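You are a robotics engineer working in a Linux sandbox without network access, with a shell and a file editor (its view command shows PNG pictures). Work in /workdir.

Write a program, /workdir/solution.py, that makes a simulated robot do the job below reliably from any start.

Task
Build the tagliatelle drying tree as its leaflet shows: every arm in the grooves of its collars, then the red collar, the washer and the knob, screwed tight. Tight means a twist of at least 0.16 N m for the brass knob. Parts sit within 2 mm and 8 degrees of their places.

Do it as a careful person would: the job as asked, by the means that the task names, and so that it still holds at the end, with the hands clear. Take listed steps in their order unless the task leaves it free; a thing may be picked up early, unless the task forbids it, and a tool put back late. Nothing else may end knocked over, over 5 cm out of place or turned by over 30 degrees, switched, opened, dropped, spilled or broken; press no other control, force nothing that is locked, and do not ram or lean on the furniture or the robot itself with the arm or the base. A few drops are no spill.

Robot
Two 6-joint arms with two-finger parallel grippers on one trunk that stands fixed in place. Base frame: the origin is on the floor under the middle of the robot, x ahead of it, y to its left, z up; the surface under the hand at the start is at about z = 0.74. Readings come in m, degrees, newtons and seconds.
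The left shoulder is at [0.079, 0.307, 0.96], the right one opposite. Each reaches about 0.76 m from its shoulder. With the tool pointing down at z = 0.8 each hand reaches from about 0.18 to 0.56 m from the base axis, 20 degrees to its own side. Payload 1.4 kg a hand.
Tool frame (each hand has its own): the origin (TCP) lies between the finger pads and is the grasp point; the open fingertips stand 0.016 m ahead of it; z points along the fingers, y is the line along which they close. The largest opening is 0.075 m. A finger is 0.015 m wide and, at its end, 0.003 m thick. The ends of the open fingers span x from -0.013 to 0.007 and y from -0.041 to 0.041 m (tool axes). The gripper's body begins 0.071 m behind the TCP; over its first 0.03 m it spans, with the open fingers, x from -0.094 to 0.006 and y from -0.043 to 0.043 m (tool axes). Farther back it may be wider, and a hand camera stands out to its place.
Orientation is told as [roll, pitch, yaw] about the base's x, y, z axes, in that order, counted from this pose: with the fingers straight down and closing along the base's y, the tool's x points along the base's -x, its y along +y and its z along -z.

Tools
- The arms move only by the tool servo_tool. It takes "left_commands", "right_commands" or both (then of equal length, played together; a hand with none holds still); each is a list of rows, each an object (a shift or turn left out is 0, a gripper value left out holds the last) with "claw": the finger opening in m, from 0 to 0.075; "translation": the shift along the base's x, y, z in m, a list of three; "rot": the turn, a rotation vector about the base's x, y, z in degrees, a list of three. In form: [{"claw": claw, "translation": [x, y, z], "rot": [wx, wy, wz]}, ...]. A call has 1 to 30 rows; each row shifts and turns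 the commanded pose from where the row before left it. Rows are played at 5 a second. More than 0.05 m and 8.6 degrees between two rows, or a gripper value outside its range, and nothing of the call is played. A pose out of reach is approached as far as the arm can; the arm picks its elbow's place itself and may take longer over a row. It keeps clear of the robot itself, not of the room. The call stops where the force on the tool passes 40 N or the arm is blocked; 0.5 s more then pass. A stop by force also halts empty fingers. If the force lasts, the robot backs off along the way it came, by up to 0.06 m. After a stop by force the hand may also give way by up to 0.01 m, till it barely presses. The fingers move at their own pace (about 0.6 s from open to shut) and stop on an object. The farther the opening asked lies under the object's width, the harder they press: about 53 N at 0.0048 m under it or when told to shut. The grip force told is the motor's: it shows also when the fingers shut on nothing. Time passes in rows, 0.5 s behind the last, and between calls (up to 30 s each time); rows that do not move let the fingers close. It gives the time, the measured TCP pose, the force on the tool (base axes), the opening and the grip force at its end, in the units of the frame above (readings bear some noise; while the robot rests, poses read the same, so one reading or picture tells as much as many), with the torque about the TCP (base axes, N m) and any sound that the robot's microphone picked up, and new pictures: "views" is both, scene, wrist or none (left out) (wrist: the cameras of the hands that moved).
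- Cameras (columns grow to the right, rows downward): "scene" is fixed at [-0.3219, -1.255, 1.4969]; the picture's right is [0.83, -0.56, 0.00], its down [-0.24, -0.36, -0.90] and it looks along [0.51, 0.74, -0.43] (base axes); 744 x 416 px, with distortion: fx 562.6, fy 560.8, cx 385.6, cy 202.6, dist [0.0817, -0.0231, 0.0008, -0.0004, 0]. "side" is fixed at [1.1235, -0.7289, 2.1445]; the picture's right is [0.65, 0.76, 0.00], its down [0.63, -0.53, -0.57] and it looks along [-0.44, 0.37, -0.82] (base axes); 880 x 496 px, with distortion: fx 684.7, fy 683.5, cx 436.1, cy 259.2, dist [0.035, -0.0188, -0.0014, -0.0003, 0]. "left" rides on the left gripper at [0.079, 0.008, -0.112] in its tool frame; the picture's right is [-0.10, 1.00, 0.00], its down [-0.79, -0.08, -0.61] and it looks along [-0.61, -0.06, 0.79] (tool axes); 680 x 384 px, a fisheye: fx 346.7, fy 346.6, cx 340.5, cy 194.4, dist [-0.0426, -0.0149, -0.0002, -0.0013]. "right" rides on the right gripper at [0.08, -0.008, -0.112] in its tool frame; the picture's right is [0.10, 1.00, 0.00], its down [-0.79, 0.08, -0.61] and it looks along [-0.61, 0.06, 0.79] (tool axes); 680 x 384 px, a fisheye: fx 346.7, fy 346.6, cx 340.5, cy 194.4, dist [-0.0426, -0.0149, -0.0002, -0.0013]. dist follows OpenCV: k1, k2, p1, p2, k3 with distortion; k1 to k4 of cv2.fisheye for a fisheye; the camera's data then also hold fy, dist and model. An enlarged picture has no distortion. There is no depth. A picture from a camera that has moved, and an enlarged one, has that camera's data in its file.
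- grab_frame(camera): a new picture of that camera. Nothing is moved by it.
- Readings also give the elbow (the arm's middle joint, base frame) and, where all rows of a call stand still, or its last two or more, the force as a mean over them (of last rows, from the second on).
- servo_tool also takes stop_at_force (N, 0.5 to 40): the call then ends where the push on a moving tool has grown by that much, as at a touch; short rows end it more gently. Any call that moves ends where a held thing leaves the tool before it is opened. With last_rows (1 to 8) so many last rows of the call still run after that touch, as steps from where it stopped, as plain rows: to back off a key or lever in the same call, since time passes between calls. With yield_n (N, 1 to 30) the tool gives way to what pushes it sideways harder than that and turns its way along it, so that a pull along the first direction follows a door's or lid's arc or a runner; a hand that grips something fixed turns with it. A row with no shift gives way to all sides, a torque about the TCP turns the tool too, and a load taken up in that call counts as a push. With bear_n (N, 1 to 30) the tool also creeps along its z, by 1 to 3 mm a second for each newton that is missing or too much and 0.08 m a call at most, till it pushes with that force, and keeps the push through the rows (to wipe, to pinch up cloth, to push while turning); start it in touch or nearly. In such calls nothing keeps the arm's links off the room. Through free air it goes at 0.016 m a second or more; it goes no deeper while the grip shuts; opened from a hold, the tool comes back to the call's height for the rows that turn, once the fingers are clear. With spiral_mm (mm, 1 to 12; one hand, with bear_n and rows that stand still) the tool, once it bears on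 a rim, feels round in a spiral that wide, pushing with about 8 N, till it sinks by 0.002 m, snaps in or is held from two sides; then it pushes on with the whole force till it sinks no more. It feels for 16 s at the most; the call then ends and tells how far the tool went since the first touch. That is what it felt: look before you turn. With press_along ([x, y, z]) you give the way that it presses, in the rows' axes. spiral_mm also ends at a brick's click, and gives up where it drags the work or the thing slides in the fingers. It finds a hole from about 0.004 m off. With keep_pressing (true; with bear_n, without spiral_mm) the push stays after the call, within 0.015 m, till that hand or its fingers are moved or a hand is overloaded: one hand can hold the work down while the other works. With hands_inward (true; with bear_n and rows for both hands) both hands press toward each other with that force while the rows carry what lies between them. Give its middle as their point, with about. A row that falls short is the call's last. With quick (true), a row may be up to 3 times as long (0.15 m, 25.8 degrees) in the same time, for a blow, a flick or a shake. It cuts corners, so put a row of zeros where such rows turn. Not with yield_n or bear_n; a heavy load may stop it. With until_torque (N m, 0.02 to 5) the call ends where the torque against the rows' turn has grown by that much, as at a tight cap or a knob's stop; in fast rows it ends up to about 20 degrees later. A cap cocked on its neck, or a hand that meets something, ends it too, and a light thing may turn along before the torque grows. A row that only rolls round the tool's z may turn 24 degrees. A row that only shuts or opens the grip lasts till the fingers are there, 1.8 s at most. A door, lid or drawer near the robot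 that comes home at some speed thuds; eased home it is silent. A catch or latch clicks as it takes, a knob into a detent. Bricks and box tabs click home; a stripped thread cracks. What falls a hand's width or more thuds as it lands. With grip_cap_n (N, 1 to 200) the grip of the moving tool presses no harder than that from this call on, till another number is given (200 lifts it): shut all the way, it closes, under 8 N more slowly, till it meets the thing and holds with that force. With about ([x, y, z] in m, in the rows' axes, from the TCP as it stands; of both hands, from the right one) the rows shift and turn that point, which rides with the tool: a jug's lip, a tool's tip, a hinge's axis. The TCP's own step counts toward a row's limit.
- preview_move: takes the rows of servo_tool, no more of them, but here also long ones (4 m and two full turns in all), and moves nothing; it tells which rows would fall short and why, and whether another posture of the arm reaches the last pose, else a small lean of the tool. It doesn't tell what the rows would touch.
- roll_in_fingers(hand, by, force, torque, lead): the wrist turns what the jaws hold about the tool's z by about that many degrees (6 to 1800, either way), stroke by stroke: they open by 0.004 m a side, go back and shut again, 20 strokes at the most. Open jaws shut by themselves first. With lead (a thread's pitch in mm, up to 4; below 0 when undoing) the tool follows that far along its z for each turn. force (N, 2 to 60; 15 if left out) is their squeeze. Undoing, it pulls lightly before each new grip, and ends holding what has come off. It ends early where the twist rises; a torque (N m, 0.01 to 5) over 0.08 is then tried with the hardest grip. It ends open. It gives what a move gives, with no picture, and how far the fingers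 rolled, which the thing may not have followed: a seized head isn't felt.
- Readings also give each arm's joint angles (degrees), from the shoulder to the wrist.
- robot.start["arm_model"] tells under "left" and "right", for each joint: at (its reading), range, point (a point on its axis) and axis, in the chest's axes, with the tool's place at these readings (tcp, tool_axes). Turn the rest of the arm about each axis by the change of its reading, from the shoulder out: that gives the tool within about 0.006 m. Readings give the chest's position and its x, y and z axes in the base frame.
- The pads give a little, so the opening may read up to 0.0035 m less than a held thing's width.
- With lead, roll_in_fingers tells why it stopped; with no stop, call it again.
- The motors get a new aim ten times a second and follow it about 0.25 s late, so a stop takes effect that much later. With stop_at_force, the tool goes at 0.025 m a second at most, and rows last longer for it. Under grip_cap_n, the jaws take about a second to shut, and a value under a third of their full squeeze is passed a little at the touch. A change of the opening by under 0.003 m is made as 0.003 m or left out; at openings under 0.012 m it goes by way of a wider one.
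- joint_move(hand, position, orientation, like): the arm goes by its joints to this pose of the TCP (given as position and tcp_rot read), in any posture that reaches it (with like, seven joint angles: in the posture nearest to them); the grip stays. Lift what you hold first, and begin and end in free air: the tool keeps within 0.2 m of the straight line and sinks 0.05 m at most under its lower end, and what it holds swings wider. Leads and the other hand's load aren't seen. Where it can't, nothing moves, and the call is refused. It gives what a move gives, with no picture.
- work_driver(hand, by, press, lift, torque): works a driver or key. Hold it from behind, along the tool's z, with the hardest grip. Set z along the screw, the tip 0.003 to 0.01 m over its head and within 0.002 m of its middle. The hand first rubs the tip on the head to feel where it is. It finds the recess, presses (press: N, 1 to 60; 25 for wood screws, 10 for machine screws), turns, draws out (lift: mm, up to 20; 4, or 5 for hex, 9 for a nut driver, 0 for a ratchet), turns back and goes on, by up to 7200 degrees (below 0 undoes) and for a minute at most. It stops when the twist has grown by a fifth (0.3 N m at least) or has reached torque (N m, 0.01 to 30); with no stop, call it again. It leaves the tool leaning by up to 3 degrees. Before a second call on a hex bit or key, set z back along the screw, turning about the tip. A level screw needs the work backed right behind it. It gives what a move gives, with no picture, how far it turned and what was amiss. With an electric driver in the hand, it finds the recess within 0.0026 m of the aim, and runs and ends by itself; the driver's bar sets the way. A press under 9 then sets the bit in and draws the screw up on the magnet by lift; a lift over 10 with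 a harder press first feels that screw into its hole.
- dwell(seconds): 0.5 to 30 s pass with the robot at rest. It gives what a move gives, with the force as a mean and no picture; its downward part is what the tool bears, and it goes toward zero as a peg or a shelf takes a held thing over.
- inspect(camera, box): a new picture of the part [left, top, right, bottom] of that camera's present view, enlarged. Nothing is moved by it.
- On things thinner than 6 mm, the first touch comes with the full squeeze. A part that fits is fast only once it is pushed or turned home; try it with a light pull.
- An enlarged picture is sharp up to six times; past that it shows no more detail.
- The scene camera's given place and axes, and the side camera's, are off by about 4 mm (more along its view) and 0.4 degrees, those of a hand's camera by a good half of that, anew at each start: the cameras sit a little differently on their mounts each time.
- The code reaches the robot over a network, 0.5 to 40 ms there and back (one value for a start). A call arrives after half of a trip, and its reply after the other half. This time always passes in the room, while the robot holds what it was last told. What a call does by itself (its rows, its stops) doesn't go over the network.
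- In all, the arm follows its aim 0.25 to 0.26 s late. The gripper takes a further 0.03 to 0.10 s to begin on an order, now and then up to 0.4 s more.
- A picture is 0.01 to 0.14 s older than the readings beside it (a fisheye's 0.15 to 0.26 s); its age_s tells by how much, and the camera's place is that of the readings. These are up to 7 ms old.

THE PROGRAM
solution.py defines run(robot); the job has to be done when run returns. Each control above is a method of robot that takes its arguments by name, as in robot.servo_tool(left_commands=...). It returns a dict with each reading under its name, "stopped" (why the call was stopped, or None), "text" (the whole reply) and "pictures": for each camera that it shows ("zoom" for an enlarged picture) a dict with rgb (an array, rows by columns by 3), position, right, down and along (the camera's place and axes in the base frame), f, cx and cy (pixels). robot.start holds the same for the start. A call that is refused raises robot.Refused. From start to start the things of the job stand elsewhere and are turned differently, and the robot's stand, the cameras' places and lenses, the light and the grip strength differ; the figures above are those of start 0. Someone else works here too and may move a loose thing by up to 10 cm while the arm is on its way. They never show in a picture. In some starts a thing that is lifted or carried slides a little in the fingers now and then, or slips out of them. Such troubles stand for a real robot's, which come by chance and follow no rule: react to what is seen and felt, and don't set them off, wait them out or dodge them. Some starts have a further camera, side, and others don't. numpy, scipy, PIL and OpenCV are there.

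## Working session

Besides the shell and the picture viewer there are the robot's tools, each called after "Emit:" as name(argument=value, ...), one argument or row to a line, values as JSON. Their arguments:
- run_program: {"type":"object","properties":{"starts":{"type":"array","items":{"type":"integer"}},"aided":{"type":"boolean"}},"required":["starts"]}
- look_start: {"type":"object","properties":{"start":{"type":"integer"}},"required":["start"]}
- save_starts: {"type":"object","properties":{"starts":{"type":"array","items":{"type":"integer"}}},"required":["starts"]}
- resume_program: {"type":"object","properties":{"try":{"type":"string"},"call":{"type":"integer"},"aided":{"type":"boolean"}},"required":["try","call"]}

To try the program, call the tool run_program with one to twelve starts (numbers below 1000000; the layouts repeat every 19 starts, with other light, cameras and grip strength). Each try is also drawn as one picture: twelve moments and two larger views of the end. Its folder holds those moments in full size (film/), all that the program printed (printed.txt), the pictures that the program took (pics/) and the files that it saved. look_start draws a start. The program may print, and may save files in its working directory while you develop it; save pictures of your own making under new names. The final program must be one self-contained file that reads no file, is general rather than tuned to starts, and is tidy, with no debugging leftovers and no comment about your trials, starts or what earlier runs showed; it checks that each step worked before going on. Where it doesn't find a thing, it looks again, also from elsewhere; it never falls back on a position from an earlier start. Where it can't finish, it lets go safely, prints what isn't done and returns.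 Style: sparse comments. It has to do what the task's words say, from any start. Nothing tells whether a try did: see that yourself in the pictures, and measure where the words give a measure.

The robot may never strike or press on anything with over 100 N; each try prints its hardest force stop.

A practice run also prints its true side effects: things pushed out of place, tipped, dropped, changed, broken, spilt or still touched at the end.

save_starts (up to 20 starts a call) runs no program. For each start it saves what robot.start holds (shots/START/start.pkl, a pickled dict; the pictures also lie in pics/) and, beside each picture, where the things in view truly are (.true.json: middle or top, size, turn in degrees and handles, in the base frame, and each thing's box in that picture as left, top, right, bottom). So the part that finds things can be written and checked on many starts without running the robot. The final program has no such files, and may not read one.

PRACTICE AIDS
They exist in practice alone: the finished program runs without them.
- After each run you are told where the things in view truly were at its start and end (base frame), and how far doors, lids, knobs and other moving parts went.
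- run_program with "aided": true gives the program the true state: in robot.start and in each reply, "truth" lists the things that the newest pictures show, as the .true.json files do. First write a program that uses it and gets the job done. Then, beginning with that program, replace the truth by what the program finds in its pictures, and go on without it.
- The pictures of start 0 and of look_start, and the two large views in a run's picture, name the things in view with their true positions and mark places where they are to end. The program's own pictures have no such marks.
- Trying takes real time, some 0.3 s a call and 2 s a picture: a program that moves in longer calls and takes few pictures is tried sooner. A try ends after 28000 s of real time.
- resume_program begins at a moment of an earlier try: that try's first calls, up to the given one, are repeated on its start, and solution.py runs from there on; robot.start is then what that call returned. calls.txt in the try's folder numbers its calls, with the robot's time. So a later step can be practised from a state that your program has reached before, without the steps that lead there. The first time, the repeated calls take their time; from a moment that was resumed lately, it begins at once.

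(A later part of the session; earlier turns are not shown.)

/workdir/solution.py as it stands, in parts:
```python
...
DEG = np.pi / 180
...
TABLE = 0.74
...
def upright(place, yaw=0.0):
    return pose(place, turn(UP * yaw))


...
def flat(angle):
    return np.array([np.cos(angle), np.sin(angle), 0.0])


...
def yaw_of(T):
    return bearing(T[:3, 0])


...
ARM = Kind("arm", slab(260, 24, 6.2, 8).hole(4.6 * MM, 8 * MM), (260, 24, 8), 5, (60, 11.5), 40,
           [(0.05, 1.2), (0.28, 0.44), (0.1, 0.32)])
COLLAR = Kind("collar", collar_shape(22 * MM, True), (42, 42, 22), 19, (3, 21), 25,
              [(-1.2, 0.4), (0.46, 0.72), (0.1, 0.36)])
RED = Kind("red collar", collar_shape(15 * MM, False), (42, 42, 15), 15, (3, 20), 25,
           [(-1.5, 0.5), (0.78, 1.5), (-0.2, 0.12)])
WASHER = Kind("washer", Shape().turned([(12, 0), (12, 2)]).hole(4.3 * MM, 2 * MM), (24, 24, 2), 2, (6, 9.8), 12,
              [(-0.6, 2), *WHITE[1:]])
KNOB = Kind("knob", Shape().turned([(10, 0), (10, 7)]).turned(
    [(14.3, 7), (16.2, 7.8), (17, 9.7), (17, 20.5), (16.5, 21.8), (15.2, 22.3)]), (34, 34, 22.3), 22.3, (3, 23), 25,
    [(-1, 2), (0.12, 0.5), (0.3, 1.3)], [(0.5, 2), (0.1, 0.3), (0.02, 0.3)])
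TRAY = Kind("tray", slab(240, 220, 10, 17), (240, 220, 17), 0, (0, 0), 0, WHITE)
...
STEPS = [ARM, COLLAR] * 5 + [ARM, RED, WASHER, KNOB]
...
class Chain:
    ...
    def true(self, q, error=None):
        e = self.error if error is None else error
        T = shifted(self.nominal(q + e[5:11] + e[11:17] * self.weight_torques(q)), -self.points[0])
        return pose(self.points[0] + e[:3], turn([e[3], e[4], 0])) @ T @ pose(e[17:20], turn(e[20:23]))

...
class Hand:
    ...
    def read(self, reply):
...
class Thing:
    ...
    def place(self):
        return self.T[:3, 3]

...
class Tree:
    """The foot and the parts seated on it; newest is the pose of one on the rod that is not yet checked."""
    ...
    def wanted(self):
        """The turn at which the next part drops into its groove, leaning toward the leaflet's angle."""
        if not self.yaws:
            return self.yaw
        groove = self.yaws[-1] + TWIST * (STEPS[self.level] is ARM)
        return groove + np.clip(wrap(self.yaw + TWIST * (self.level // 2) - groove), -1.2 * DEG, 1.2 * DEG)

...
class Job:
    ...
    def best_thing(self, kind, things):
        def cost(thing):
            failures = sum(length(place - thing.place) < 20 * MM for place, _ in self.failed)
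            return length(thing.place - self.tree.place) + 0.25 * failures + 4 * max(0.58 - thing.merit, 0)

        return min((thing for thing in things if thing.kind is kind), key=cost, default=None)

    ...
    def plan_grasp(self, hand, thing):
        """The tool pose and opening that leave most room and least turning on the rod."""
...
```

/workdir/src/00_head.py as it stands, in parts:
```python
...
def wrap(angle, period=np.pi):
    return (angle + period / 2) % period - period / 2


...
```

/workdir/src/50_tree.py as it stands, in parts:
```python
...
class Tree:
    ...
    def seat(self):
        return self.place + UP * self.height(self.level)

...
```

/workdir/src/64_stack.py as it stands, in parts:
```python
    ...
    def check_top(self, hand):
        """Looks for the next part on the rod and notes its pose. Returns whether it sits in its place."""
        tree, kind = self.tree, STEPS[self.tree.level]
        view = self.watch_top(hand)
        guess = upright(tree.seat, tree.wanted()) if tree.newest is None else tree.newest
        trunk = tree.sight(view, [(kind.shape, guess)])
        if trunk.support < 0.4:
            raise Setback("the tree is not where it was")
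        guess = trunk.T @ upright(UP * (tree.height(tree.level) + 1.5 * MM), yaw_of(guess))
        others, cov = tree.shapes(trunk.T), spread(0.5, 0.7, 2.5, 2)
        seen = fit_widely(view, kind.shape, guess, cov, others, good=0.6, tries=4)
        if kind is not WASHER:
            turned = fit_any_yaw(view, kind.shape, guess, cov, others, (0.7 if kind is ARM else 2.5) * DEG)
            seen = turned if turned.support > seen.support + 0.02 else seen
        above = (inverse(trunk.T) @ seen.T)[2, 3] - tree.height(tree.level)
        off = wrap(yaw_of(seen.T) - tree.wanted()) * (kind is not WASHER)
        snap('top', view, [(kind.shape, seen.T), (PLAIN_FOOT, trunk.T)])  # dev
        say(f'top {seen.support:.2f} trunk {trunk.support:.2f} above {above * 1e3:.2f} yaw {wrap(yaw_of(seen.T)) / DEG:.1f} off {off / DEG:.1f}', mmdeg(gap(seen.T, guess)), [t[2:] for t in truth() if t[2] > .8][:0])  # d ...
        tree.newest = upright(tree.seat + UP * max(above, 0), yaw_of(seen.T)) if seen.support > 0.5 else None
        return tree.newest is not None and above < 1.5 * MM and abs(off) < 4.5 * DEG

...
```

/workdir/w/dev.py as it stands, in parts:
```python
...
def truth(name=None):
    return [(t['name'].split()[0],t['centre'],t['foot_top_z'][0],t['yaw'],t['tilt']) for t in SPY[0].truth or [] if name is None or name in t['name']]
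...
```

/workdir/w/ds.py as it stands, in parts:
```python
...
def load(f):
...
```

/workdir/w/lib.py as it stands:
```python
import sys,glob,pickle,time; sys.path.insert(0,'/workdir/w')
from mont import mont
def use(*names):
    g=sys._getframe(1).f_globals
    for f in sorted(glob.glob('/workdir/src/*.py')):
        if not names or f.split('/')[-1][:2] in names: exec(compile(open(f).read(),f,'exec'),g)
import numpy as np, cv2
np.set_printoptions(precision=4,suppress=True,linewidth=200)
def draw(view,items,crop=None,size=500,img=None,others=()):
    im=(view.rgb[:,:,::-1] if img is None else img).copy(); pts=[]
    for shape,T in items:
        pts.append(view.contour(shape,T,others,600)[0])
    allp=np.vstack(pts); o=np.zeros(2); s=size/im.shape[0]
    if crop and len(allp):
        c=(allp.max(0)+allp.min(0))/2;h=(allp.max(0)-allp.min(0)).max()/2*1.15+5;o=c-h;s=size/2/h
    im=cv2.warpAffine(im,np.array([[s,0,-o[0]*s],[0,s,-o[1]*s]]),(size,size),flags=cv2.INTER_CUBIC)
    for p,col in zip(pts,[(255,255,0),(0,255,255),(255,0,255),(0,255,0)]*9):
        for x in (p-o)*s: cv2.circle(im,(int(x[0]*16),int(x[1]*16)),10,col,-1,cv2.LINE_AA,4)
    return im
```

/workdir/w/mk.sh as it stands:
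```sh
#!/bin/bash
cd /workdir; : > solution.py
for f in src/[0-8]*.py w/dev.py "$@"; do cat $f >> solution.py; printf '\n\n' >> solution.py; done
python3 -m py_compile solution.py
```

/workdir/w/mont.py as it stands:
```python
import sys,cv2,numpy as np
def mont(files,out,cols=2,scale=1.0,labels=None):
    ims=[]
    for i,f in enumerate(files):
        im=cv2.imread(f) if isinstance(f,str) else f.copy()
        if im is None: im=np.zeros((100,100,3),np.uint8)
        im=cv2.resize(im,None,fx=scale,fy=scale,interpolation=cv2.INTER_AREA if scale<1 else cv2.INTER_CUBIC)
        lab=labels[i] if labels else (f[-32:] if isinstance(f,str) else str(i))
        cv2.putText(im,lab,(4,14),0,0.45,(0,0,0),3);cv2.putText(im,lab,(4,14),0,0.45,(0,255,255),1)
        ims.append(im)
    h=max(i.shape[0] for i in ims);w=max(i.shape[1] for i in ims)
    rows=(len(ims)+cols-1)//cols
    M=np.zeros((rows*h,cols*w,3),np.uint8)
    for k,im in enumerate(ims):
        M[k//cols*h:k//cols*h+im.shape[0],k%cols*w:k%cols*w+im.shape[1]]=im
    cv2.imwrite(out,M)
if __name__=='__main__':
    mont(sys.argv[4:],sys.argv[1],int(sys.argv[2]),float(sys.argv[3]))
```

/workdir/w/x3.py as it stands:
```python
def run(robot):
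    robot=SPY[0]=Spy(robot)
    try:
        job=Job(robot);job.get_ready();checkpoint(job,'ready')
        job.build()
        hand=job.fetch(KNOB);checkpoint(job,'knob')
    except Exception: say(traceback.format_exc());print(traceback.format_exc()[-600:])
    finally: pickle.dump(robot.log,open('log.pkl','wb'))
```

```bash
cd /workdir/w; cat > t3.py <<'E'
from lib import *
import json,types
exec(open('/workdir/solution.py').read())
notes=[]
def say(*a): notes.append(a)
K={'drying arm':ARM,'grooved collar':COLLAR,'red top collar':RED,'wide washer':WASHER,'brass knob':KNOB,'collar tray':TRAY}
moved={0:(.446,-.119),2:(.513,-.04),3:(.45,-.123),5:(.507,-.014),6:(.473,.016),11:(.517,-.053),13:(.51,-.03),14:(.47,.03),15:(.45,.05),18:(.515,-.046)}
for st in range(int(sys.argv[1]),19,2):
    start=pickle.load(open(f'../shots/{st}/start.pkl','rb'));job=Job(types.SimpleNamespace(start=start))
    tr={}
    for f in glob.glob(f'../shots/{st}/**/*.true.json',recursive=True):
        j=json.load(open(f));j=j if isinstance(j,list) else j.get('things',j)
        for t in j: tr[t['name']+str(t['centre'])]=t
    foot=[t for t in tr.values() if 'marble' in t['name']][0]
    job.tree=Tree(np.r_[moved.get(st,foot['centre'][:2]),TABLE]);job.tree.yaw=foot['yaw']*DEG
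    for t in tr.values():
        if t['name'] in K:
            k=K[t['name']];job.things.append(Thing(k,upright([*t['centre'][:2],t['foot_top_z'][0]],(t['yaw']-15*(k is COLLAR)-90*(k is TRAY))*DEG),.8))
    if not any(t.kind is TRAY for t in job.things):
        w=[t for t in job.things if t.kind is WASHER][0];job.things.append(Thing(TRAY,upright([*(w.place+flat(yaw_of(w.T)+np.pi/2)*.072)[:2],.74],yaw_of(w.T)-np.pi/2),.8))
    out=[]
    for kind in STEPS:
        th=job.best_thing(kind,job.things)
        if th is None: out.append(f'{kind.name} none')
        else:
            hand=job.left if kind is ARM else job.right
            try:
                job.plan_grasp(hand,th);n=notes[-1][1]
                if n[0]>2.2 or n[-1]<3: out.append(f'{kind.name}{job.tree.level} {th.place[:2].round(2)} {n.round(1)}')
            except Setback as e: out.append(str(e))
            job.things.remove(th)
        job.tree.yaws.append(job.tree.wanted())
    print(st,*out,sep='\n    ')
E
(python3 t3.py 0 > /tmp/a.txt & python3 t3.py 1 >/tmp/b.txt; wait) 2>&1 | tail; cat /tmp/a.txt /tmp/b.txt | tr -s ' '
```

```text
0
2
4
6
8
10
12
 collar3 [ 0.43 -0.28] [ 2.3 0. 42. 0. 0. 64. 5.7]
 red collar11 [ 0.59 -0.27] [ 2.8 80. 42. 0. 0. 64. 8.5]
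14
16
18
 collar7 [ 0.7 -0.32] [ 2.5 30. 46. 0. 0. 64. 9.8]
 red collar11 [ 0.59 -0.22] [ 3.3 70. 42. 0. 0. 64. 8. ]
1
3
5
7
9
11
13
 collar9 [ 0.69 -0.38] [ 2.2 -40. 46. 0. 0. 64. 18.9]
 red collar11 [ 0.61 -0.2 ] [ 3.4 30. 42. 5. 4. 52. 2.1]
15
17
```

```bash
cd /workdir; python3 - <<'E'
p='src/64_stack.py';s=open(p).read()
s=s.replace("[t[2:] for t in truth() if t[2] > .8][:0])","true_top(tree))")
open(p,'w').write(s)
open('w/dev.py','a').write('''def true_top(tree):
    t=[t for t in truth() if t[2]>.8 and t[0]!='marble'];f=truth('marble')
    if not t or not f: return ''
    t=max(t,key=lambda t:t[2]);return f"| TRUE {t[0]} above {(t[2]-tree.seat[2])*1e3:.0f} off ideal {wrap((t[3]-15*(t[0]=='grooved')-f[0][3]-30*(tree.level//2))*DEG)/DEG:.0f} tilt {t[4]}"
''')
E
w/mk.sh w/x3.py
```

```text
(no output)
```

Emit:
run_program(
  starts=[21,31,38,51],
  aided=true,
)

```text
start 21: the program ran to its end; ended at 873 s after 368 calls; force stops 0; side effects: none; picture: runs/018_start21/film.png
truly, at the start (base frame, m): marble tree foot middle [0.596, -0.029, 0.876], turned -75.0 degrees; drying arm middle [0.579, 0.362, 0.761], turned -1.0 degrees; drying arm middle [0.579, 0.314, 0.761], turned -1.0 degrees; drying arm middle [0.578, 0.266, 0.761], turned -1.0 degrees; drying arm middle [0.577, 0.218, 0.761], turned -1.0 degrees; drying arm middle [0.576, 0.17, 0.761], turned -1.0 degrees; drying arm middle [0.575, 0.122, 0.761], turned -1.0 degrees; grooved collar middle [0.746, -0.387, 0.751], turned -8.0 degrees; grooved collar middle [0.54, -0.477, 0.751], turned 14.0 degrees; grooved collar middle [0.511, -0.202, 0.756], turned 70.0 degrees; grooved collar middle [0.565, -0.285, 0.756], turned -15.0 degrees; grooved collar middle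 [0.565, -0.353, 0.756], turned -60.0 degrees; red top collar middle [0.637, -0.217, 0.752], turned -70.0 degrees; wide washer middle [0.493, -0.285, 0.755], turned -90.0 degrees; brass knob middle [0.433, -0.362, 0.754], turned 173.0 degrees; collar tray middle [0.565, -0.285, 0.748], turned -90.0 degrees
truly, at the end (base frame, m): marble tree foot middle [0.512, -0.042, 0.876], turned -73.0 degrees; drying arm middle [0.579, 0.362, 0.761], turned -1.0 degrees; drying arm middle [0.513, -0.041, 0.957], turned 48.0 degrees; drying arm middle [0.513, -0.042, 0.933], turned 17.0 degrees; drying arm middle [0.513, -0.042, 0.909], turned -13.0 degrees; drying arm middle [0.513, -0.042, 0.886], turned -44.0 degrees; drying arm middle [0.513, -0.042, 0.862], turned -73.0 degrees; grooved collar middle [0.746, -0.387, 0.751], turned -8.0 degrees; grooved collar middle [0.513, -0.042, 0.945], turned 32.0 degrees; grooved collar middle [0.512, -0.041, 0.874], turned 122.0 degrees; grooved collar middle [0.512, -0.042, 0.898], turned -29.0 degrees; grooved collar middle [0.513, -0.042, 0.921], turned 2.0 degrees; red top collar middle [0.637, -0.218, 0.752], turned -70.0 degrees; wide washer middle [0.493, -0.287, 0.755], turned -90.0 degrees; brass knob middle [0.432, -0.362, 0.754], turned 173.0 degrees; collar tray middle [0.565, -0.287, 0.748], turned -90.0 degrees
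Traceback (most recent call last):
  File "solution.py", line 1670, in run
    job.build()
    ~~~~~~~~~^^
  File "solution.py", line 1609, in build
    raise Setback(f"the {STEPS[level].name} could not be put in its place")
<run_path>.Setback: the collar could not be put in its place

start 31: the program ran to its end; ended at 1661 s after 845 calls; force stops 1, the hardest at 81 N; side effects: tree arm4 is still touched; picture: runs/018_start31/film.png
truly, at the start (base frame, m): marble tree foot middle [0.489, -0.09, 0.876], turned -152.0 degrees; drying arm middle [0.54, 0.32, 0.761], turned 0.0 degrees; drying arm middle [0.54, 0.272, 0.761], turned 0.0 degrees; drying arm middle [0.54, 0.224, 0.761], turned 0.0 degrees; drying arm middle [0.54, 0.176, 0.761], turned 0.0 degrees; drying arm middle [0.54, 0.128, 0.761], turned 0.0 degrees; drying arm middle [0.54, 0.08, 0.761], turned 0.0 degrees; grooved collar middle [0.631, -0.471, 0.751], turned 55.0 degrees; grooved collar middle [0.699, -0.413, 0.751], turned -98.0 degrees; grooved collar middle [0.515, -0.267, 0.756], turned -110.0 degrees; grooved collar middle [0.51, -0.415, 0.756], turned 138.0 degrees; grooved collar middle [0.429, -0.276, 0.756], turned -8.0 degrees; red top collar middle [0.587, -0.267, 0.752], turned -70.0 degrees; wide washer middle [0.443, -0.335, 0.755], turned -90.0 degrees; brass knob middle [0.413, -0.4, 0.756], turned -90.0 degrees; collar tray middle [0.515, -0.335, 0.748], turned -90.0 degrees
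truly, at the end (base frame, m): marble tree foot middle [0.498, -0.113, 0.876], turned -135.0 degrees; drying arm middle [0.54, 0.308, 0.761], turned 1.0 degrees; drying arm middle [0.541, 0.26, 0.761], turned 1.0 degrees; drying arm middle [0.542, 0.212, 0.761], turned 1.0 degrees; drying arm middle [0.409, 0.347, 0.97], turned 0.0 degrees; drying arm middle [0.498, -0.113, 0.886], turned -109.0 degrees; drying arm middle [0.498, -0.114, 0.862], turned 44.0 degrees; grooved collar middle [0.631, -0.471, 0.751], turned 55.0 degrees; grooved collar middle [0.699, -0.413, 0.751], turned -98.0 degrees; grooved collar middle [0.498, -0.113, 0.874], turned -122.0 degrees; grooved collar middle [0.51, -0.415, 0.756], turned 138.0 degrees; grooved collar middle [0.498, -0.113, 0.898], turned 87.0 degrees; red top collar middle [0.587, -0.267, 0.752], turned -70.0 degrees; wide washer middle [0.443, -0.335, 0.755], turned -90.0 degrees; brass knob middle [0.413, -0.4, 0.756], turned -90.0 degrees; collar tray middle [0.515, -0.335, 0.748], turned -90.0 degrees
Traceback (most recent call last):
  File "solution.py", line 1670, in run
    job.build()
    ~~~~~~~~~^^
  File "solution.py", line 1609, in build
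    raise Setback(f"the {STEPS[level].name} could not be put in its place")
<run_path>.Setback: the arm could not be put in its place

start 38: the program ran to its end; ended at 423 s after 209 calls; force stops 0; side effects: none; picture: runs/018_start38/film.png
truly, at the start (base frame, m): marble tree foot middle [0.503, -0.122, 0.876], turned 166.0 degrees; drying arm middle [0.433, 0.272, 0.761], turned 1.0 degrees; drying arm middle [0.434, 0.224, 0.761], turned 1.0 degrees; drying arm middle [0.436, 0.176, 0.761], turned 1.0 degrees; drying arm middle [0.437, 0.128, 0.761], turned 1.0 degrees; drying arm middle [0.438, 0.08, 0.761], turned 1.0 degrees; drying arm middle [0.439, 0.032, 0.761], turned 1.0 degrees; grooved collar middle [0.436, -0.557, 0.751], turned 37.0 degrees; grooved collar middle [0.613, -0.492, 0.751], turned -81.0 degrees; grooved collar middle [0.394, -0.301, 0.756], turned -133.0 degrees; grooved collar middle [0.414, -0.429, 0.756], turned -145.0 degrees; grooved collar middle [0.323, -0.329, 0.756], turned -106.0 degrees; red top collar middle [0.487, -0.317, 0.752], turned -70.0 degrees; wide washer middle [0.343, -0.385, 0.755], turned -90.0 degrees; brass knob middle [0.351, -0.465, 0.756], turned 100.0 degrees; drying arm tray middle [0.436, 0.152, 0.748], turned -89.0 degrees
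truly, at the end (base frame, m): marble tree foot middle [0.453, -0.121, 0.876], turned 161.0 degrees; drying arm middle [0.433, 0.272, 0.761], turned 1.0 degrees; drying arm middle [0.434, 0.224, 0.761], turned 1.0 degrees; drying arm middle [0.436, 0.176, 0.761], turned 1.0 degrees; drying arm middle [0.454, -0.122, 0.862], turned -20.0 degrees; drying arm middle [0.438, 0.08, 0.761], turned 1.0 degrees; drying arm middle [0.453, -0.122, 0.886], turned 11.0 degrees; grooved collar middle [0.436, -0.557, 0.751], turned 37.0 degrees; grooved collar middle [0.613, -0.492, 0.751], turned -81.0 degrees; grooved collar middle [0.454, -0.122, 0.874], turned -5.0 degrees; grooved collar middle [0.414, -0.429, 0.756], turned -145.0 degrees; grooved collar middle [0.323, -0.329, 0.756], turned -106.0 degrees; red top collar middle [0.487, -0.317, 0.752], turned -70.0 degrees; wide washer middle [0.343, -0.385, 0.755], turned -90.0 degrees; brass knob middle [0.351, -0.465, 0.756], turned 100.0 degrees; collar tray middle [0.415, -0.385, 0.748], turned -90.0 degrees
075)
    ~~~~~~~~~~~^^^^^^^^^^^^^^^^^^^^^^^^^^^^^^^^^^^^^^^^^^^^^^^^^^^^^^^^
  File "solution.py", line 669, in travel
    return self.follow(path, rest=2, claw=claw)
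           ~~~~~~~~~~~^^^^^^^^^^^^^^^^^^^^^^^^^
  File "solution.py", line 585, in follow
    reply = self.play(rows + [STILL] * rest, **options)
  File "solution.py", line 564, in play
    raise Setback(f"the {self.side} hand was stopped: {reply['stopped']}")
<run_path>.Setback: the right hand was stopped: stopped in row 10 (right hand): the arm was blocked (arm near the robot's body); the commanded pose is now the measured one

start 51: the program ran to its end; ended at 1109 s after 542 calls; force stops 0; side effects: none; picture: runs/018_start51/film.png
truly, at the start (base frame, m): marble tree foot middle [0.55, -0.03, 0.876], turned -87.0 degrees; drying arm middle [0.537, 0.369, 0.761], turned 2.0 degrees; drying arm middle [0.538, 0.321, 0.761], turned 2.0 degrees; drying arm middle [0.539, 0.273, 0.761], turned 2.0 degrees; drying arm middle [0.541, 0.225, 0.761], turned 2.0 degrees; drying arm middle [0.542, 0.177, 0.761], turned 2.0 degrees; drying arm middle [0.544, 0.129, 0.761], turned 2.0 degrees; grooved collar middle [0.692, -0.384, 0.751], turned 103.0 degrees; grooved collar middle [0.704, -0.286, 0.751], turned -16.0 degrees; grooved collar middle [0.423, -0.202, 0.756], turned -35.0 degrees; grooved collar middle [0.5, -0.223, 0.756], turned -58.0 degrees; grooved collar middle [0.504, -0.327, 0.756], turned -113.0 degrees; red top collar middle [0.609, -0.205, 0.752], turned 40.0 degrees; wide washer middle [0.443, -0.285, 0.755], turned -90.0 degrees; brass knob middle [0.383, -0.272, 0.753], turned -23.0 degrees; collar tray middle [0.515, -0.285, 0.748], turned -90.0 degrees
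truly, at the end (base frame, m): marble tree foot middle [0.514, -0.048, 0.876], turned -87.0 degrees; drying arm middle [0.515, -0.049, 0.981], turned -119.0 degrees; drying arm middle [0.515, -0.048, 0.957], turned 33.0 degrees; drying arm middle [0.515, -0.048, 0.933], turned 4.0 degrees; drying arm middle [0.515, -0.048, 0.909], turned -27.0 degrees; drying arm middle [0.515, -0.048, 0.886], turned -57.0 degrees; drying arm middle [0.514, -0.048, 0.862], turned -87.0 degrees; grooved collar middle [0.515, -0.048, 0.969], turned -132.0 degrees; grooved collar middle [0.515, -0.048, 0.898], turned -42.0 degrees; grooved collar middle [0.515, -0.048, 0.921], turned -11.0 degrees; grooved collar middle [0.514, -0.048, 0.874], turned -72.0 degrees; grooved collar middle [0.515, -0.048, 0.945], turned -162.0 degrees; red top collar middle [0.515, -0.048, 0.993], turned 23.0 degrees; wide washer middle [0.453, -0.287, 0.755], turned -87.0 degrees; brass knob middle [0.386, -0.272, 0.751], turned -23.0 degrees; collar tray middle [0.525, -0.282, 0.748], turned -87.0 degrees
Traceback (most recent call last):
  File "solution.py", line 1670, in run
    job.build()
    ~~~~~~~~~^^
  File "solution.py", line 1609, in build
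    raise Setback(f"the {STEPS[level].name} could not be put in its place")
<run_path>.Setback: the red collar could not be put in its place
```

```bash
cd /workdir; for s in 21 38; do echo "== $s"; grep -v -E "checkpoint|glide|load 0|rod 0|fingers|drag" runs/018_start$s/log.txt | cut -c1-190 | tail -42; done
```

```text
== 21
264 566s survey c0.71 c0.51
264 566s grasp [ 0.09 10.   42.    0.    0.   64.   27.03]
266 574s close 0.74 [ 0.39  0.21 -0.91  0.01 -0.23 -0.05]
268 579s gripped 0.0411 [-1.3   0.07 -0.27 -0.16 -0.06 -0.3 ]
279 598s bottom 0.04417815996804464 0.75 short 0.0
285 608s top 0.85 trunk 0.73 above 0.35 yaw 17.6 off -0.3 [-0.34  0.28 -1.15 -0.05 -0.16 -0.3 ] | TRUE grooved above -1 off ideal 1 tilt 0
288 619s survey a0.82 a0.68
288 619s grasp [ 0.01 -1.69 42.    0.    0.   42.    8.24]
290 626s close 0.82 [-5.16  1.99 -0.54  0.2  -1.55  0.19]
293 631s gripped 0.0231 [-0.33  0.97 -1.45 -0.05  0.05  0.1 ]
304 651s bottom 0.0 0.00 short -28.3
310 661s top 0.83 trunk 0.76 above 2.25 yaw 20.1 off -27.7 [ 0.54 -1.14  0.75 -0.25 -0.39  0.54] | TRUE drying above 2 off ideal -28 tilt 0
310 661s regrip right 20.12770958582883 45.0 27.733118559999493 1.085537662791241
315 680s regripped [ 0.61 -1.09 -0.21] 0.0231 [-0.63 -0.86 -3.23 -0.13  0.16  0.24]
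317 682s bottom -0.687456731311098 0.74 short 0.0
323 697s top 0.83 trunk 0.74 above -0.44 yaw 48.0 off 0.1 [ 0.78 -0.59 -1.94 -0.01 -0.63  0.08] | TRUE drying above -1 off ideal 1 tilt 0
325 706s survey t0.70 c0.63 r0.61
325 706s SETBACK the collar at [ 0.75 -0.39  0.74] is out of reach
330 724s survey t0.72 c0.51 r0.66 w0.44
330 724s SETBACK the collar at [ 0.75 -0.39  0.74] is out of reach
335 742s survey t0.73 c0.63 r0.66 w0.69
335 742s SETBACK the collar at [ 0.75 -0.39  0.74] is out of reach
340 761s survey t0.69 c0.65 r0.64
340 761s SETBACK the collar at [ 0.75 -0.39  0.74] is out of reach
345 781s survey t0.73 c0.63 r0.66 w0.48
345 781s SETBACK the collar at [ 0.75 -0.39  0.74] is out of reach
350 799s survey t0.70 c0.66 r0.62
350 799s SETBACK the collar at [ 0.75 -0.39  0.74] is out of reach
355 819s survey t0.71 c0.65 r0.63
355 819s SETBACK the collar at [ 0.75 -0.39  0.74] is out of reach
360 839s survey t0.71 c0.62 r0.65
360 839s SETBACK the collar at [ 0.75 -0.39  0.74] is out of reach
365 859s survey t0.72 c0.60 r0.66 w0.45
365 859s SETBACK the collar at [ 0.75 -0.39  0.74] is out of reach
368 873s Traceback (most recent call last):
  File "solution.py", line 1670, in run
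    job.build()
    ~~~~~~~~~^^
  File "solution.py", line 1609, in build
    raise Setback(f"the {STEPS[level].name} could not be put in its place")
<run_path>.Setback: the collar could not be put in its place

== 38
    self.add_part()
    ~~~~~~~~~~~~~^^
  File "solution.py", line 1565, in add_part
    hand = next((hand for hand in self.hands if hand.load), None) or self.fetch(kind)
                                                                     ~~~~~~~~~~^^^^^^
  File "solution.py", line 1245, in fetch
    self.pick(hand, thing)
    ~~~~~~~~~^^^^^^^^^^^^^
  File "solution.py", line 1311, in pick
    old, T = thing.T, self.look_closely(hand, thing)
                      ~~~~~~~~~~~~~~~~~^^^^^^^^^^^^^
  File "solution.py", line 1303, in look_closely
    raise Setback(f"the {kind.name} is not where it was")
<run_path>.Setback: the collar is not where it was

During handling of the above exception, another exception occurred:

Traceback (most recent call last):
  File "solution.py", line 1670, in run
    job.build()
    ~~~~~~~~~^^
  File "solution.py", line 1605, in build
    self.recover()
    ~~~~~~~~~~~~^^
  File "solution.py", line 1591, in recover
    self.park(hand)
    ~~~~~~~~~^^^^^^
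  File "solution.py", line 1047, in park
    self.go_to_lookout(hand, LOOKOUTS[0])
    ~~~~~~~~~~~~~~~~~~^^^^^^^^^^^^^^^^^^^
  File "solution.py", line 1044, in go_to_lookout
    hand.travel(target, self.obstacles(), None if hand.load else 0.075)
    ~~~~~~~~~~~^^^^^^^^^^^^^^^^^^^^^^^^^^^^^^^^^^^^^^^^^^^^^^^^^^^^^^^^
  File "solution.py", line 669, in travel
    return self.follow(path, rest=2, claw=claw)
           ~~~~~~~~~~~^^^^^^^^^^^^^^^^^^^^^^^^^
  File "solution.py", line 585, in follow
    reply = self.play(rows + [STILL] * rest, **options)
  File "solution.py", line 564, in play
    raise Setback(f"the {self.side} hand was stopped: {reply['stopped']}")
<run_path>.Setback: the right hand was stopped: stopped in row 10 (right hand): the arm was blocked (arm near the robot's body); the commanded pose is now the measured one
```

```bash
cd /workdir; for s in 31; do echo "== $s"; grep -v -E "checkpoint|glide|load 0|rod 0|fingers|drag" runs/018_start$s/log.txt | cut -c1-200 | head -48; done
```

```text
== 31
19 28s calibrated right [490.85 -88.6 ] [0.94 1.03 0.73 1.25 0.69 2.43 5.26 1.41 1.54] 
21 32s survey t0.64 c0.67 c0.70 c0.64 c0.59 c0.60 r0.78 w0.64 k0.83
21 32s foot to [ 0.49 -0.09  0.74] from [ 0.49 -0.09  0.74]
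39 67s calibrated left [493.67 -86.6 ] [1.19 4.34 0.97 4.9  1.67 4.3  0.33 0.77 1.39] 
41 71s groove 0.73 28.61107965642597 [('marble', [0.489, -0.09, 0.876], 0.74, -152.0, 0)]
43 75s groove 0.73 28.63466639455458 [('marble', [0.489, -0.09, 0.876], 0.74, -152.0, 0)]
45 81s survey a0.74 a0.79 a0.85 a0.71 a0.80 a0.72
47 89s survey a0.69 a0.75 a0.79 a0.66 c0.56 r0.63
47 89s grasp [ 0.21 23.81 42.    0.    0.   42.    7.9 ]
49 97s close 0.75 [-5.16  0.62 -0.01  1.09 -1.25  0.4 ]
52 102s gripped 0.0231 [ 0.44 -2.11  0.69  0.09  0.14 -0.13]
63 124s bottom 0.18408803263481044 0.91 short -11.8
70 137s top 0.70 trunk 0.86 above 1.61 yaw 21.5 off -7.1 [ 0.16 -0.6   0.11  1.52 -0.08  4.45] | TRUE drying above -3 off ideal -5 tilt 3
70 137s regrip right 21.48674248616336 45.0 7.136130539326915 0.9247182254010985
75 156s regripped [-0.05  0.74 -0.28] 0.0234 [-0.38 -0.27 -0.99  0.02  0.38  0.2 ]
77 158s bottom 0.08401312265227112 0.93 short 0.0
83 174s top 0.80 trunk 0.81 above -0.47 yaw 28.0 off -0.6 [-0.35  0.79 -1.97  0.86  0.03 -0.77] | TRUE drying above 0 off ideal 0 tilt 0
85 181s survey t0.70 c0.61 c0.51 c0.61 r0.70 w0.73
85 181s grasp [ 0.4  20.   42.    0.    0.   64.    4.08]
87 188s close 0.72 [ 0.36  0.15  0.11 -0.12  0.17 -0.16]
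89 193s gripped 0.0413 [ 0.18  0.26 -1.8  -0.07  0.09 -0.32]
110 226s bottom -0.20266725940465413 0.89 short 0.0
116 236s top 0.77 trunk 0.91 above 0.08 yaw 28.6 off -0.0 [ 0.92 -0.03 -1.42  0.03  0.04  0.04] | TRUE grooved above 0 off ideal 0 tilt 0
119 247s survey a0.76 a0.66 a0.79 a0.65
119 247s grasp [ 0.17 19.31 42.    0.    0.   42.    7.93]
121 254s close 0.77 [-4.11  1.07 -0.03  1.63 -0.76  0.09]
125 261s gripped 0.0231 [ 2.42 -0.99  0.8  -0.05 -0.11  0.02]
195 382s SETBACK the arm did not go onto the rod
282 541s SETBACK the arm did not go onto the rod
365 696s SETBACK the arm did not go onto the rod
456 868s SETBACK the arm did not go onto the rod
556 1069s SETBACK the arm did not go onto the rod
654 1259s bottom -2.0059551628456296 0.86 short 22.0
660 1265s top 0.75 trunk 0.74 above 2.87 yaw 77.7 off 19.1 [ 0.55 -0.42  1.37  0.15  0.31 -2.65] | TRUE drying above 3 off ideal 18 tilt 0
660 1265s regrip right 77.74310771988144 45.0 -19.120234694391154 1.2247182254010986
666 1279s regripped [-0.41  0.56  0.28] 0.0231 [ 0.9  -0.57  1.16  0.23 -0.   -0.02]
668 1281s bottom 0.4643295175393858 0.91 short 0.0
674 1298s top 0.80 trunk 0.82 above -0.45 yaw 59.1 off 0.5 [ 0.85 -0.55 -1.95  0.14  0.09  0.22] | TRUE drying above 0 off ideal 0 tilt 0
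678 1308s survey t0.59 c0.68 c0.60 c0.49 r0.69 w0.63 k0.56
678 1308s grasp [ 2.33  0.   42.    0.    0.   64.    5.  ]
680 1319s close 0.74 [ 0.27 -0.01 -0.15  0.   -0.03 -0.52]
684 1326s gripped 0.0413 [-2.02 -0.94 -1.21 -0.04  0.2  -0.33]
756 1444s bottom 0.5394695983590436 0.61 short 0.0
762 1459s top 0.80 trunk 0.78 above -0.52 yaw 58.7 off 0.1 [ 0.37 -0.27 -2.02  0.08 -0.3   0.42] | TRUE grooved above 0 off ideal -1 tilt 0
766 1468s survey c0.38
769 1474s survey c0.47 c0.44 w0.31 w0.31
772 1481s survey c0.44
775 1488s survey c0.47 c0.40 c0.42 c0.45 r0.58 w0.51 w0.39 k0.67 k0.58
```

```bash
cd /workdir; sed -n '/^125 /,/^140 /p' runs/018_start31/log.txt | cut -c1-170 | head -30; echo ...; sed -n '/^775 /,$p' runs/018_start31/log.txt | grep -v checkpoint | cut -c1-190 | head -40; python3 w/mont.py w/m1.png 3 0.6 $(ls runs/018_start31/dbg/01[23]*tip.jpg | head -2) $(ls runs/018_start31/dbg/01[34]*tip.jpg | sed -n 6p) $(ls runs/018_start31/dbg/07[67]*survey.jpg | head -3)
```

```text
125 261s gripped 0.0231 [ 2.42 -0.99  0.8  -0.05 -0.11  0.02]
127 263s load 0.76 [-0.74  0.33  0.31  0.72 -0.09  0.27] tilt 1.1 open 0.0231
127 263s checkpoint picked2
130 271s load 0.62 [ 0.08 -0.17 -2.33 -0.57  2.69 -0.08] tilt 1.6 open 0.0231
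130 271s rod 0.73 [ 0.64 -1.89 -1.25] hole [-1.25  4.7  13.39]
132 275s load 0.62 [ 0.72  0.01 -0.23  0.32 -0.08 -0.07] tilt 0.6 open 0.0231
132 275s rod 0.76 [ 0.65 -1.26 -1.5 ] hole [-0.6  -0.12 16.54]
134 279s load 0.62 [-0.68 -0.06  0.15 -0.37  0.11  0.05] tilt 1.0 open 0.0231
134 279s rod 0.74 [ 0.5  -1.53 -1.54] hole [-2.29  1.33 15.45]
136 284s load 0.62 [-0.01 -0.02 -0.01 -0.03  0.01 -0.01] tilt 1.0 open 0.0231
136 284s rod 0.73 [ 0.37 -1.52 -1.27] hole [-2.33  1.29 15.35]
138 288s load 0.61 [ 0.61  0.06 -0.13  0.35 -0.09 -0.05] tilt 0.6 open 0.0231
138 288s rod 0.75 [ 1.25 -1.04 -1.68] hole [-0.83 -0.13 17.59]
141 294s load 0.62 [ 4.61 -1.05 -9.25 -0.31  6.66  0.45] tilt 10.0 open 0.0231
141 294s rod 0.67 [ 1.02  0.31 -0.46] hole [  2.17  -5.48 -19.12]
143 297s load 0.59 [-0.19 -0.    0.01 -0.16  0.03  0.02] tilt 11.3 open 0.0231
143 297s rod 0.64 [ 1.26  0.21 -0.37] hole [  1.81  -5.12 -30.2 ]
146 302s load 0.59 [-0.59  0.09  0.05  0.03  0.11 -0.06] tilt 1.7 open 0.0231
146 302s rod 0.82 [0.09 0.91 0.04] hole [-1.81  2.34 16.7 ]
148 306s load 0.60 [ 0.02 -0.03 -0.06 -0.02  0.03 -0.01] tilt 1.7 open 0.0231
148 306s rod 0.81 [-1.09  0.01  0.35] hole [-2.17  1.26 18.01]
150 309s load 0.61 [ 0.45  0.49  0.38  0.22 -0.24  0.28] tilt 0.2 open 0.0231
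150 309s rod 0.72 [ 0.09 -2.09 -1.35] hole [0.48 1.49 0.67]
152 311s load 0.61 [-0.56 -0.36 -0.22 -0.2   0.16 -0.24] tilt 0.3 open 0.0231
152 311s rod 0.73 [-0.51 -1.96 -1.3 ] hole [ 1.8  -0.14  0.14]
155 315s load 0.60 [ 0.37 -0.14 -0.11 -0.04  0.01 -0.02] tilt 1.8 open 0.0231
155 315s rod 0.82 [-1.4   0.16 -0.46] hole [ 0.3   0.45 15.61]
157 320s load 0.58 [-0.07  0.01  0.   -0.01  0.01 -0.  ] tilt 1.8 open 0.0231
157 320s rod 0.81 [-0.01  0.7   0.06] hole [-1.02  0.05 15.62]
159 322s load 0.62 [ 0.26  0.02  0.12  0.05 -0.14  0.04] tilt 0.4 open 0.0231
...
775 1488s survey c0.47 c0.40 c0.42 c0.45 r0.58 w0.51 w0.39 k0.67 k0.58
778 1501s survey a0.81 a0.68 a0.68 a0.44
779 1506s   [stop stopped in row 7 (left hand): the force on the tool passed its limit at 81 N (the readings are from after the stop); the commanded pose is now the measured one ]
779 1506s SETBACK the left hand was stopped: stopped in row 7 (left hand): the force on the tool passed its limit at 81 N (the readings are from after the stop); the commanded pose is now th
786 1524s survey a0.77 a0.79 a0.65 a0.70
786 1524s grasp [ 0.14 16.23 42.    0.    0.   42.    8.76]
788 1532s close 0.77 [-5.93  0.71  0.14  1.62 -0.93  0.07]
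791 1538s gripped 0.0231 [ 1.31  0.29  1.71 -0.01 -0.48  0.31]
793 1539s load 0.68 [ 0.12 -0.34  0.16  1.55 -0.02 -0.23] tilt 1.0 open 0.0231
796 1548s load 0.66 [ 0.5   0.03 -0.14 -0.55  0.01  0.07] tilt 1.4 open 0.0231
796 1548s rod 0.31 [ 0.22 -0.43  0.61] hole [-2.41  1.65 13.48]
796 1548s SETBACK the tree is not where it was
802 1562s load 0.66 [-0.25  0.11  0.05  0.04  0.07  0.11] tilt 1.2 open 0.0231
802 1562s rod 0.32 [ 0.48 -1.47  0.72] hole [-1.41  4.   10.29]
802 1562s SETBACK the tree is not where it was
808 1577s load 0.59 [-1.88  0.16 -4.26 -0.47  4.45  0.32] tilt 3.1 open 0.0231
808 1577s rod 0.32 [0.76 0.02 0.95] hole [-2.39  4.92  8.86]
808 1577s SETBACK the tree is not where it was
814 1592s load 0.63 [ 0.02  0.07  0.07 -0.1  -0.03  0.03] tilt 1.6 open 0.0231
814 1592s rod 0.31 [-1.13 -0.18  1.44] hole [ 0.72  2.62 12.39]
814 1592s SETBACK the tree is not where it was
820 1605s load 0.62 [-0.04  0.   -0.01  0.01  0.03  0.  ] tilt 1.7 open 0.0231
820 1605s rod 0.28 [-0.19 -1.81 -0.53] hole [ 0.07  2.63 14.93]
820 1605s SETBACK the tree is not where it was
826 1619s load 0.61 [-0.43 -0.09 -4.08 -0.11  3.75 -0.03] tilt 2.3 open 0.0231
826 1619s rod 0.33 [-0.92 -1.26  0.15] hole [0.32 2.49 8.11]
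826 1619s SETBACK the tree is not where it was
832 1633s load 0.64 [ 0.35 -0.1  -1.77 -0.13  1.51 -0.07] tilt 0.3 open 0.0231
832 1633s rod 0.36 [-0.72 -1.87 -0.67] hole [-1.26  3.71 12.76]
834 1637s load 0.65 [ 0.03  0.02 -0.05 -0.23  0.01  0.01] tilt 0.7 open 0.0231
834 1637s rod 0.34 [-1.97 -0.86  0.37] hole [-1.66 -1.19 14.11]
834 1637s SETBACK the tree is not where it was
840 1651s load 0.65 [-0.04 -0.02  0.    0.12 -0.02 -0.02] tilt 1.4 open 0.0231
840 1651s rod 0.37 [-1.25 -1.92 -0.82] hole [ 1.65  3.09 14.67]
842 1655s load 0.65 [ 0.02 -0.02 -0.02 -0.05 -0.   -0.01] tilt 1.7 open 0.0231
842 1655s rod 0.34 [-1.52 -2.11 -0.92] hole [-2.1  -0.3  15.82]
842 1655s SETBACK the tree is not where it was
845 1661s Traceback (most recent call last):
  File "solution.py", line 1670, in run
    job.build()
```

View /workdir/w/m1.png

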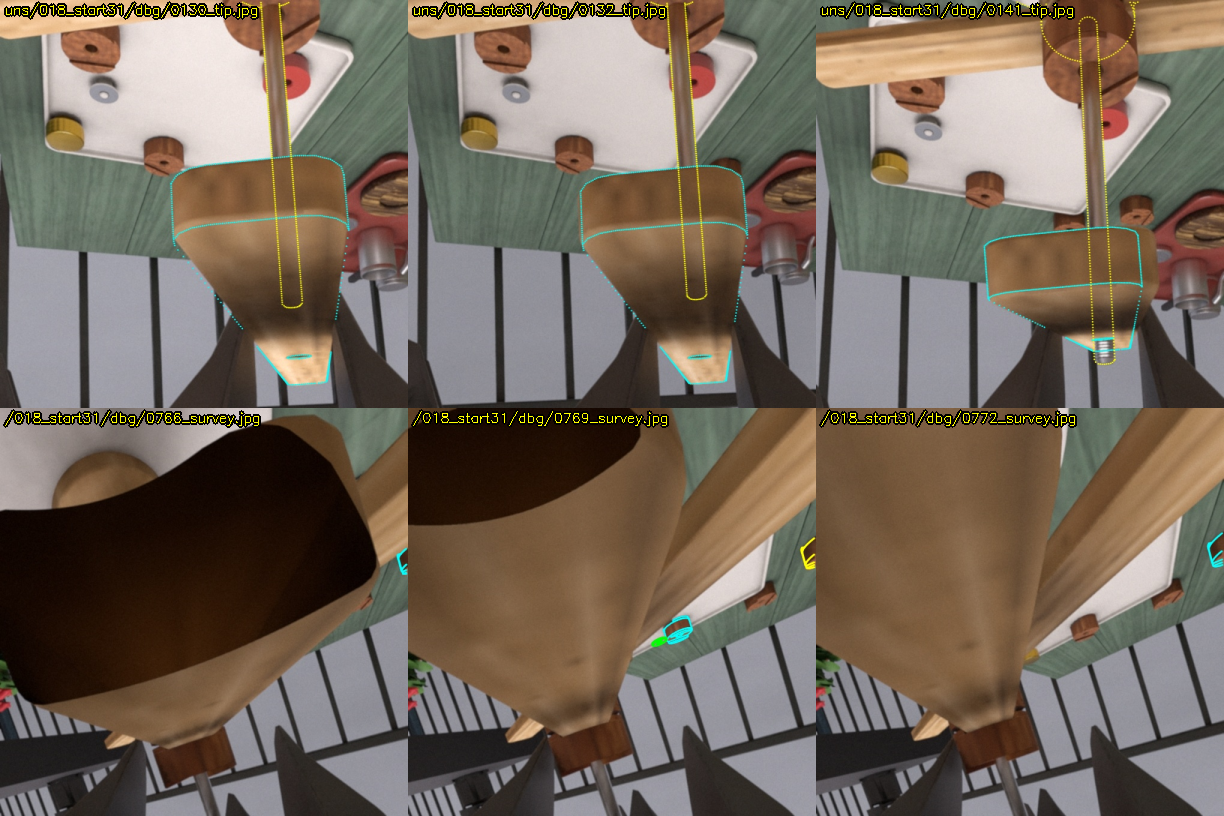

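```bash
cd /workdir; cat > w/calls.py <<'E'
import pickle,sys,numpy as np
np.set_printoptions(precision=3,suppress=True,linewidth=200)
L=pickle.load(open(f'/workdir/runs/{sys.argv[1]}/log.pkl','rb'))
for n,name,k,r in L:
    if int(sys.argv[2])<=n<=int(sys.argv[3]):
        if name=='inspect': print(n,'look',k['camera']);continue
        s=[x for x in('left','right') if x+'_commands' in k][0] if name=='servo_tool' else k.get('hand','right')
        print(n,s[0],len(k.get(s+'_commands',[])),np.array(r[s+'_position']),np.array(r[s+'_tcp_rot']).round(),np.array(r[s+'_force']).round(),r[s+'_opening'],np.array(r[s+'_joint angles']).round().astype(int)[[0,1,3,4,5,6]],(r['stopped'] or '')[:60])
E
python3 w/calls.py 018_start31 757 781;  sed -n '/^684 /,/^756 /p' runs/018_start31/log.txt | grep -E "rod|load" | cut -c1-120 | head -24
```

```text
757 r 14 [ 0.489 -0.094  0.911] [  5. -58.  78.] [ 8. -3.  1.] 0.0413 [ 12  31  92  30  36 -55] 
758 r 2 [ 0.489 -0.095  0.911] [  5. -58.  78.] [ 6. -0.  1.] 0.0413 [ 12  31  92  30  36 -55] 
759 r 1 [ 0.488 -0.095  0.91 ] [  6. -58.  77.] [-1. -1.  1.] 0.062 [ 12  31  92  31  36 -55] 
760 r 5 [ 0.486 -0.117  0.931] [  6. -58.  77.] [-0.  1. -4.] 0.062 [  9  29  90  38  35 -59] 
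761 r 28 [ 0.449 -0.097  0.951] [  3. -46.   8.] [-5. -3.  9.] 0.0749 [ 31   8 112  15 104  17] 
762 look right
763 r 19 [ 0.358 -0.351  1.001] [  2. -27.  -2.] [4. 0. 1.] 0.0749 [-12  -8 108  53  84  -8] 
764 l 30 [ 0.503 -0.084  0.894] [  16.  -56. -126.] [ 1. -1. -0.] 0.0749 [ 30  73  18  70  34 -78] 
765 l 9 [ 0.504 -0.085  0.901] [  17.  -56. -127.] [-2.  2. -1.] 0.0749 [ 30  73  18  70  34 -78] 
766 look left
767 l 30 [ 0.506 -0.086  0.919] [  21.  -56. -130.] [-4.  2.  2.] 0.0749 [ 30  71  18  70  34 -78] 
768 l 8 [ 0.502 -0.085  0.906] [  17.  -56. -127.] [-4.  4.  1.] 0.0749 [ 30  72  18  71  34 -78] 
769 look left
770 l 30 [ 0.502 -0.085  0.907] [  17.  -56. -128.] [-4.  2.  1.] 0.0749 [ 30  72  17  71  34 -78] 
771 l 8 [ 0.501 -0.084  0.902] [  16.  -56. -126.] [ 1. -0.  1.] 0.0749 [ 30  74  15  72  34 -78] 
772 look left
773 l 30 [ 0.498 -0.083  0.881] [  12.  -56. -124.] [ 5. -3. -2.] 0.0749 [ 30  75  17  71  34 -78] 
774 l 10 [ 0.516 -0.086  0.847] [   8.  -58. -115.] [-4.  2.  3.] 0.0749 [ 29  78  20  62  35 -71] 
775 look left
776 l 30 [ 0.516 -0.087  0.846] [   8.  -58. -116.] [ 3. -1.  2.] 0.0749 [ 29  78  19  62  34 -71] 
777 l 17 [0.408 0.165 0.836] [  1. -36. -21.] [ 0.  1. -3.] 0.0749 [ 22  12 132   0  91   1] 
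778 look left
779 l 27 [0.5   0.013 0.752] [  9. -49. -42.] [3. 0. 3.] 0.0746 [ 35  48 108 -24  94  -5] stopped in row 7 (left hand): the force on the tool passed i
780 l 1 [0.498 0.02  0.752] [  8. -49. -40.] [ 6. -5. -3.] 0.0749 [ 34  47 109 -25  94  -4] 
781 l 6 [0.49  0.029 0.794] [  6. -47. -38.] [ 0. -1. -4.] 0.0749 [ 34  38 110 -15  94  -3] 
686 1328s load 0.72 [ 0.07  0.05  0.05  0.13 -0.02  0.45] tilt 0.1 open 0.0413
691 1342s load 0.80 [ 0.08 -0.01  0.    0.05 -0.07 -0.24] tilt 1.6 open 0.0413
691 1342s rod 0.85 [ 0.59 -0.03  0.06] hole [-2.95 -0.79 10.87]
693 1346s load 0.80 [ 0.01 -0.01 -0.02 -0.08 -0.   -0.04] tilt 2.3 open 0.0413
693 1346s rod 0.87 [-0.07  0.46 -0.63] hole [ 0.27  0.53 12.67]
695 1351s load 0.78 [-0.04 -0.01  0.02  0.04 -0.01  0.05] tilt 1.5 open 0.0413
695 1351s rod 0.87 [-0.54  1.51 -0.19] hole [-2.94 -0.75 10.71]
697 1355s load 0.80 [ 0.05 -0.   -0.01  0.02  0.   -0.04] tilt 2.2 open 0.0413
697 1355s rod 0.85 [-0.06  1.34 -0.31] hole [-0.63  0.14 12.19]
699 1359s load 0.78 [-0.04  0.01  0.    0.01  0.01  0.06] tilt 1.6 open 0.0413
699 1359s rod 0.84 [-0.24  1.43 -0.3 ] hole [-2.64 -0.66 11.04]
702 1365s load 0.77 [-0.1   0.01  0.04  0.01 -0.07 -0.03] tilt 0.8 open 0.0413
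702 1365s rod 0.84 [-0.65  1.32  0.  ] hole [-0.18  1.07  1.52]
704 1368s load 0.77 [ 0.01 -0.02 -0.01 -0.04 -0.02 -0.05] tilt 0.8 open 0.0413
704 1368s rod 0.85 [-0.53  0.76 -0.01] hole [-0.08  1.2   1.65]
707 1372s load 0.79 [ 0.1   0.03  0.01  0.14 -0.01  0.11] tilt 1.8 open 0.0413
707 1372s rod 0.87 [-0.2   0.44 -0.17] hole [-2.35 -1.47 13.  ]
709 1374s load 0.77 [-0.04 -0.   -0.01 -0.09 -0.01 -0.05] tilt 0.4 open 0.0413
709 1374s rod 0.84 [-0.57  0.58 -0.02] hole [-0.6  -0.62  0.62]
711 1376s load 0.76 [-0.07 -0.02  0.02 -0.03  0.03  0.05] tilt 0.3 open 0.0413
711 1376s rod 0.84 [-0.73  0.97 -0.01] hole [-0.55 -0.66  0.59]
714 1381s load 0.78 [ 0.1   0.03  0.01  0.12 -0.08  0.05] tilt 1.6 open 0.0413
714 1381s rod 0.84 [-0.97  1.82 -0.27] hole [-1.76 -2.49 11.31]
716 1385s load 0.78 [ 0.04  0.   -0.01 -0.04  0.01  0.04] tilt 2.1 open 0.0413
```

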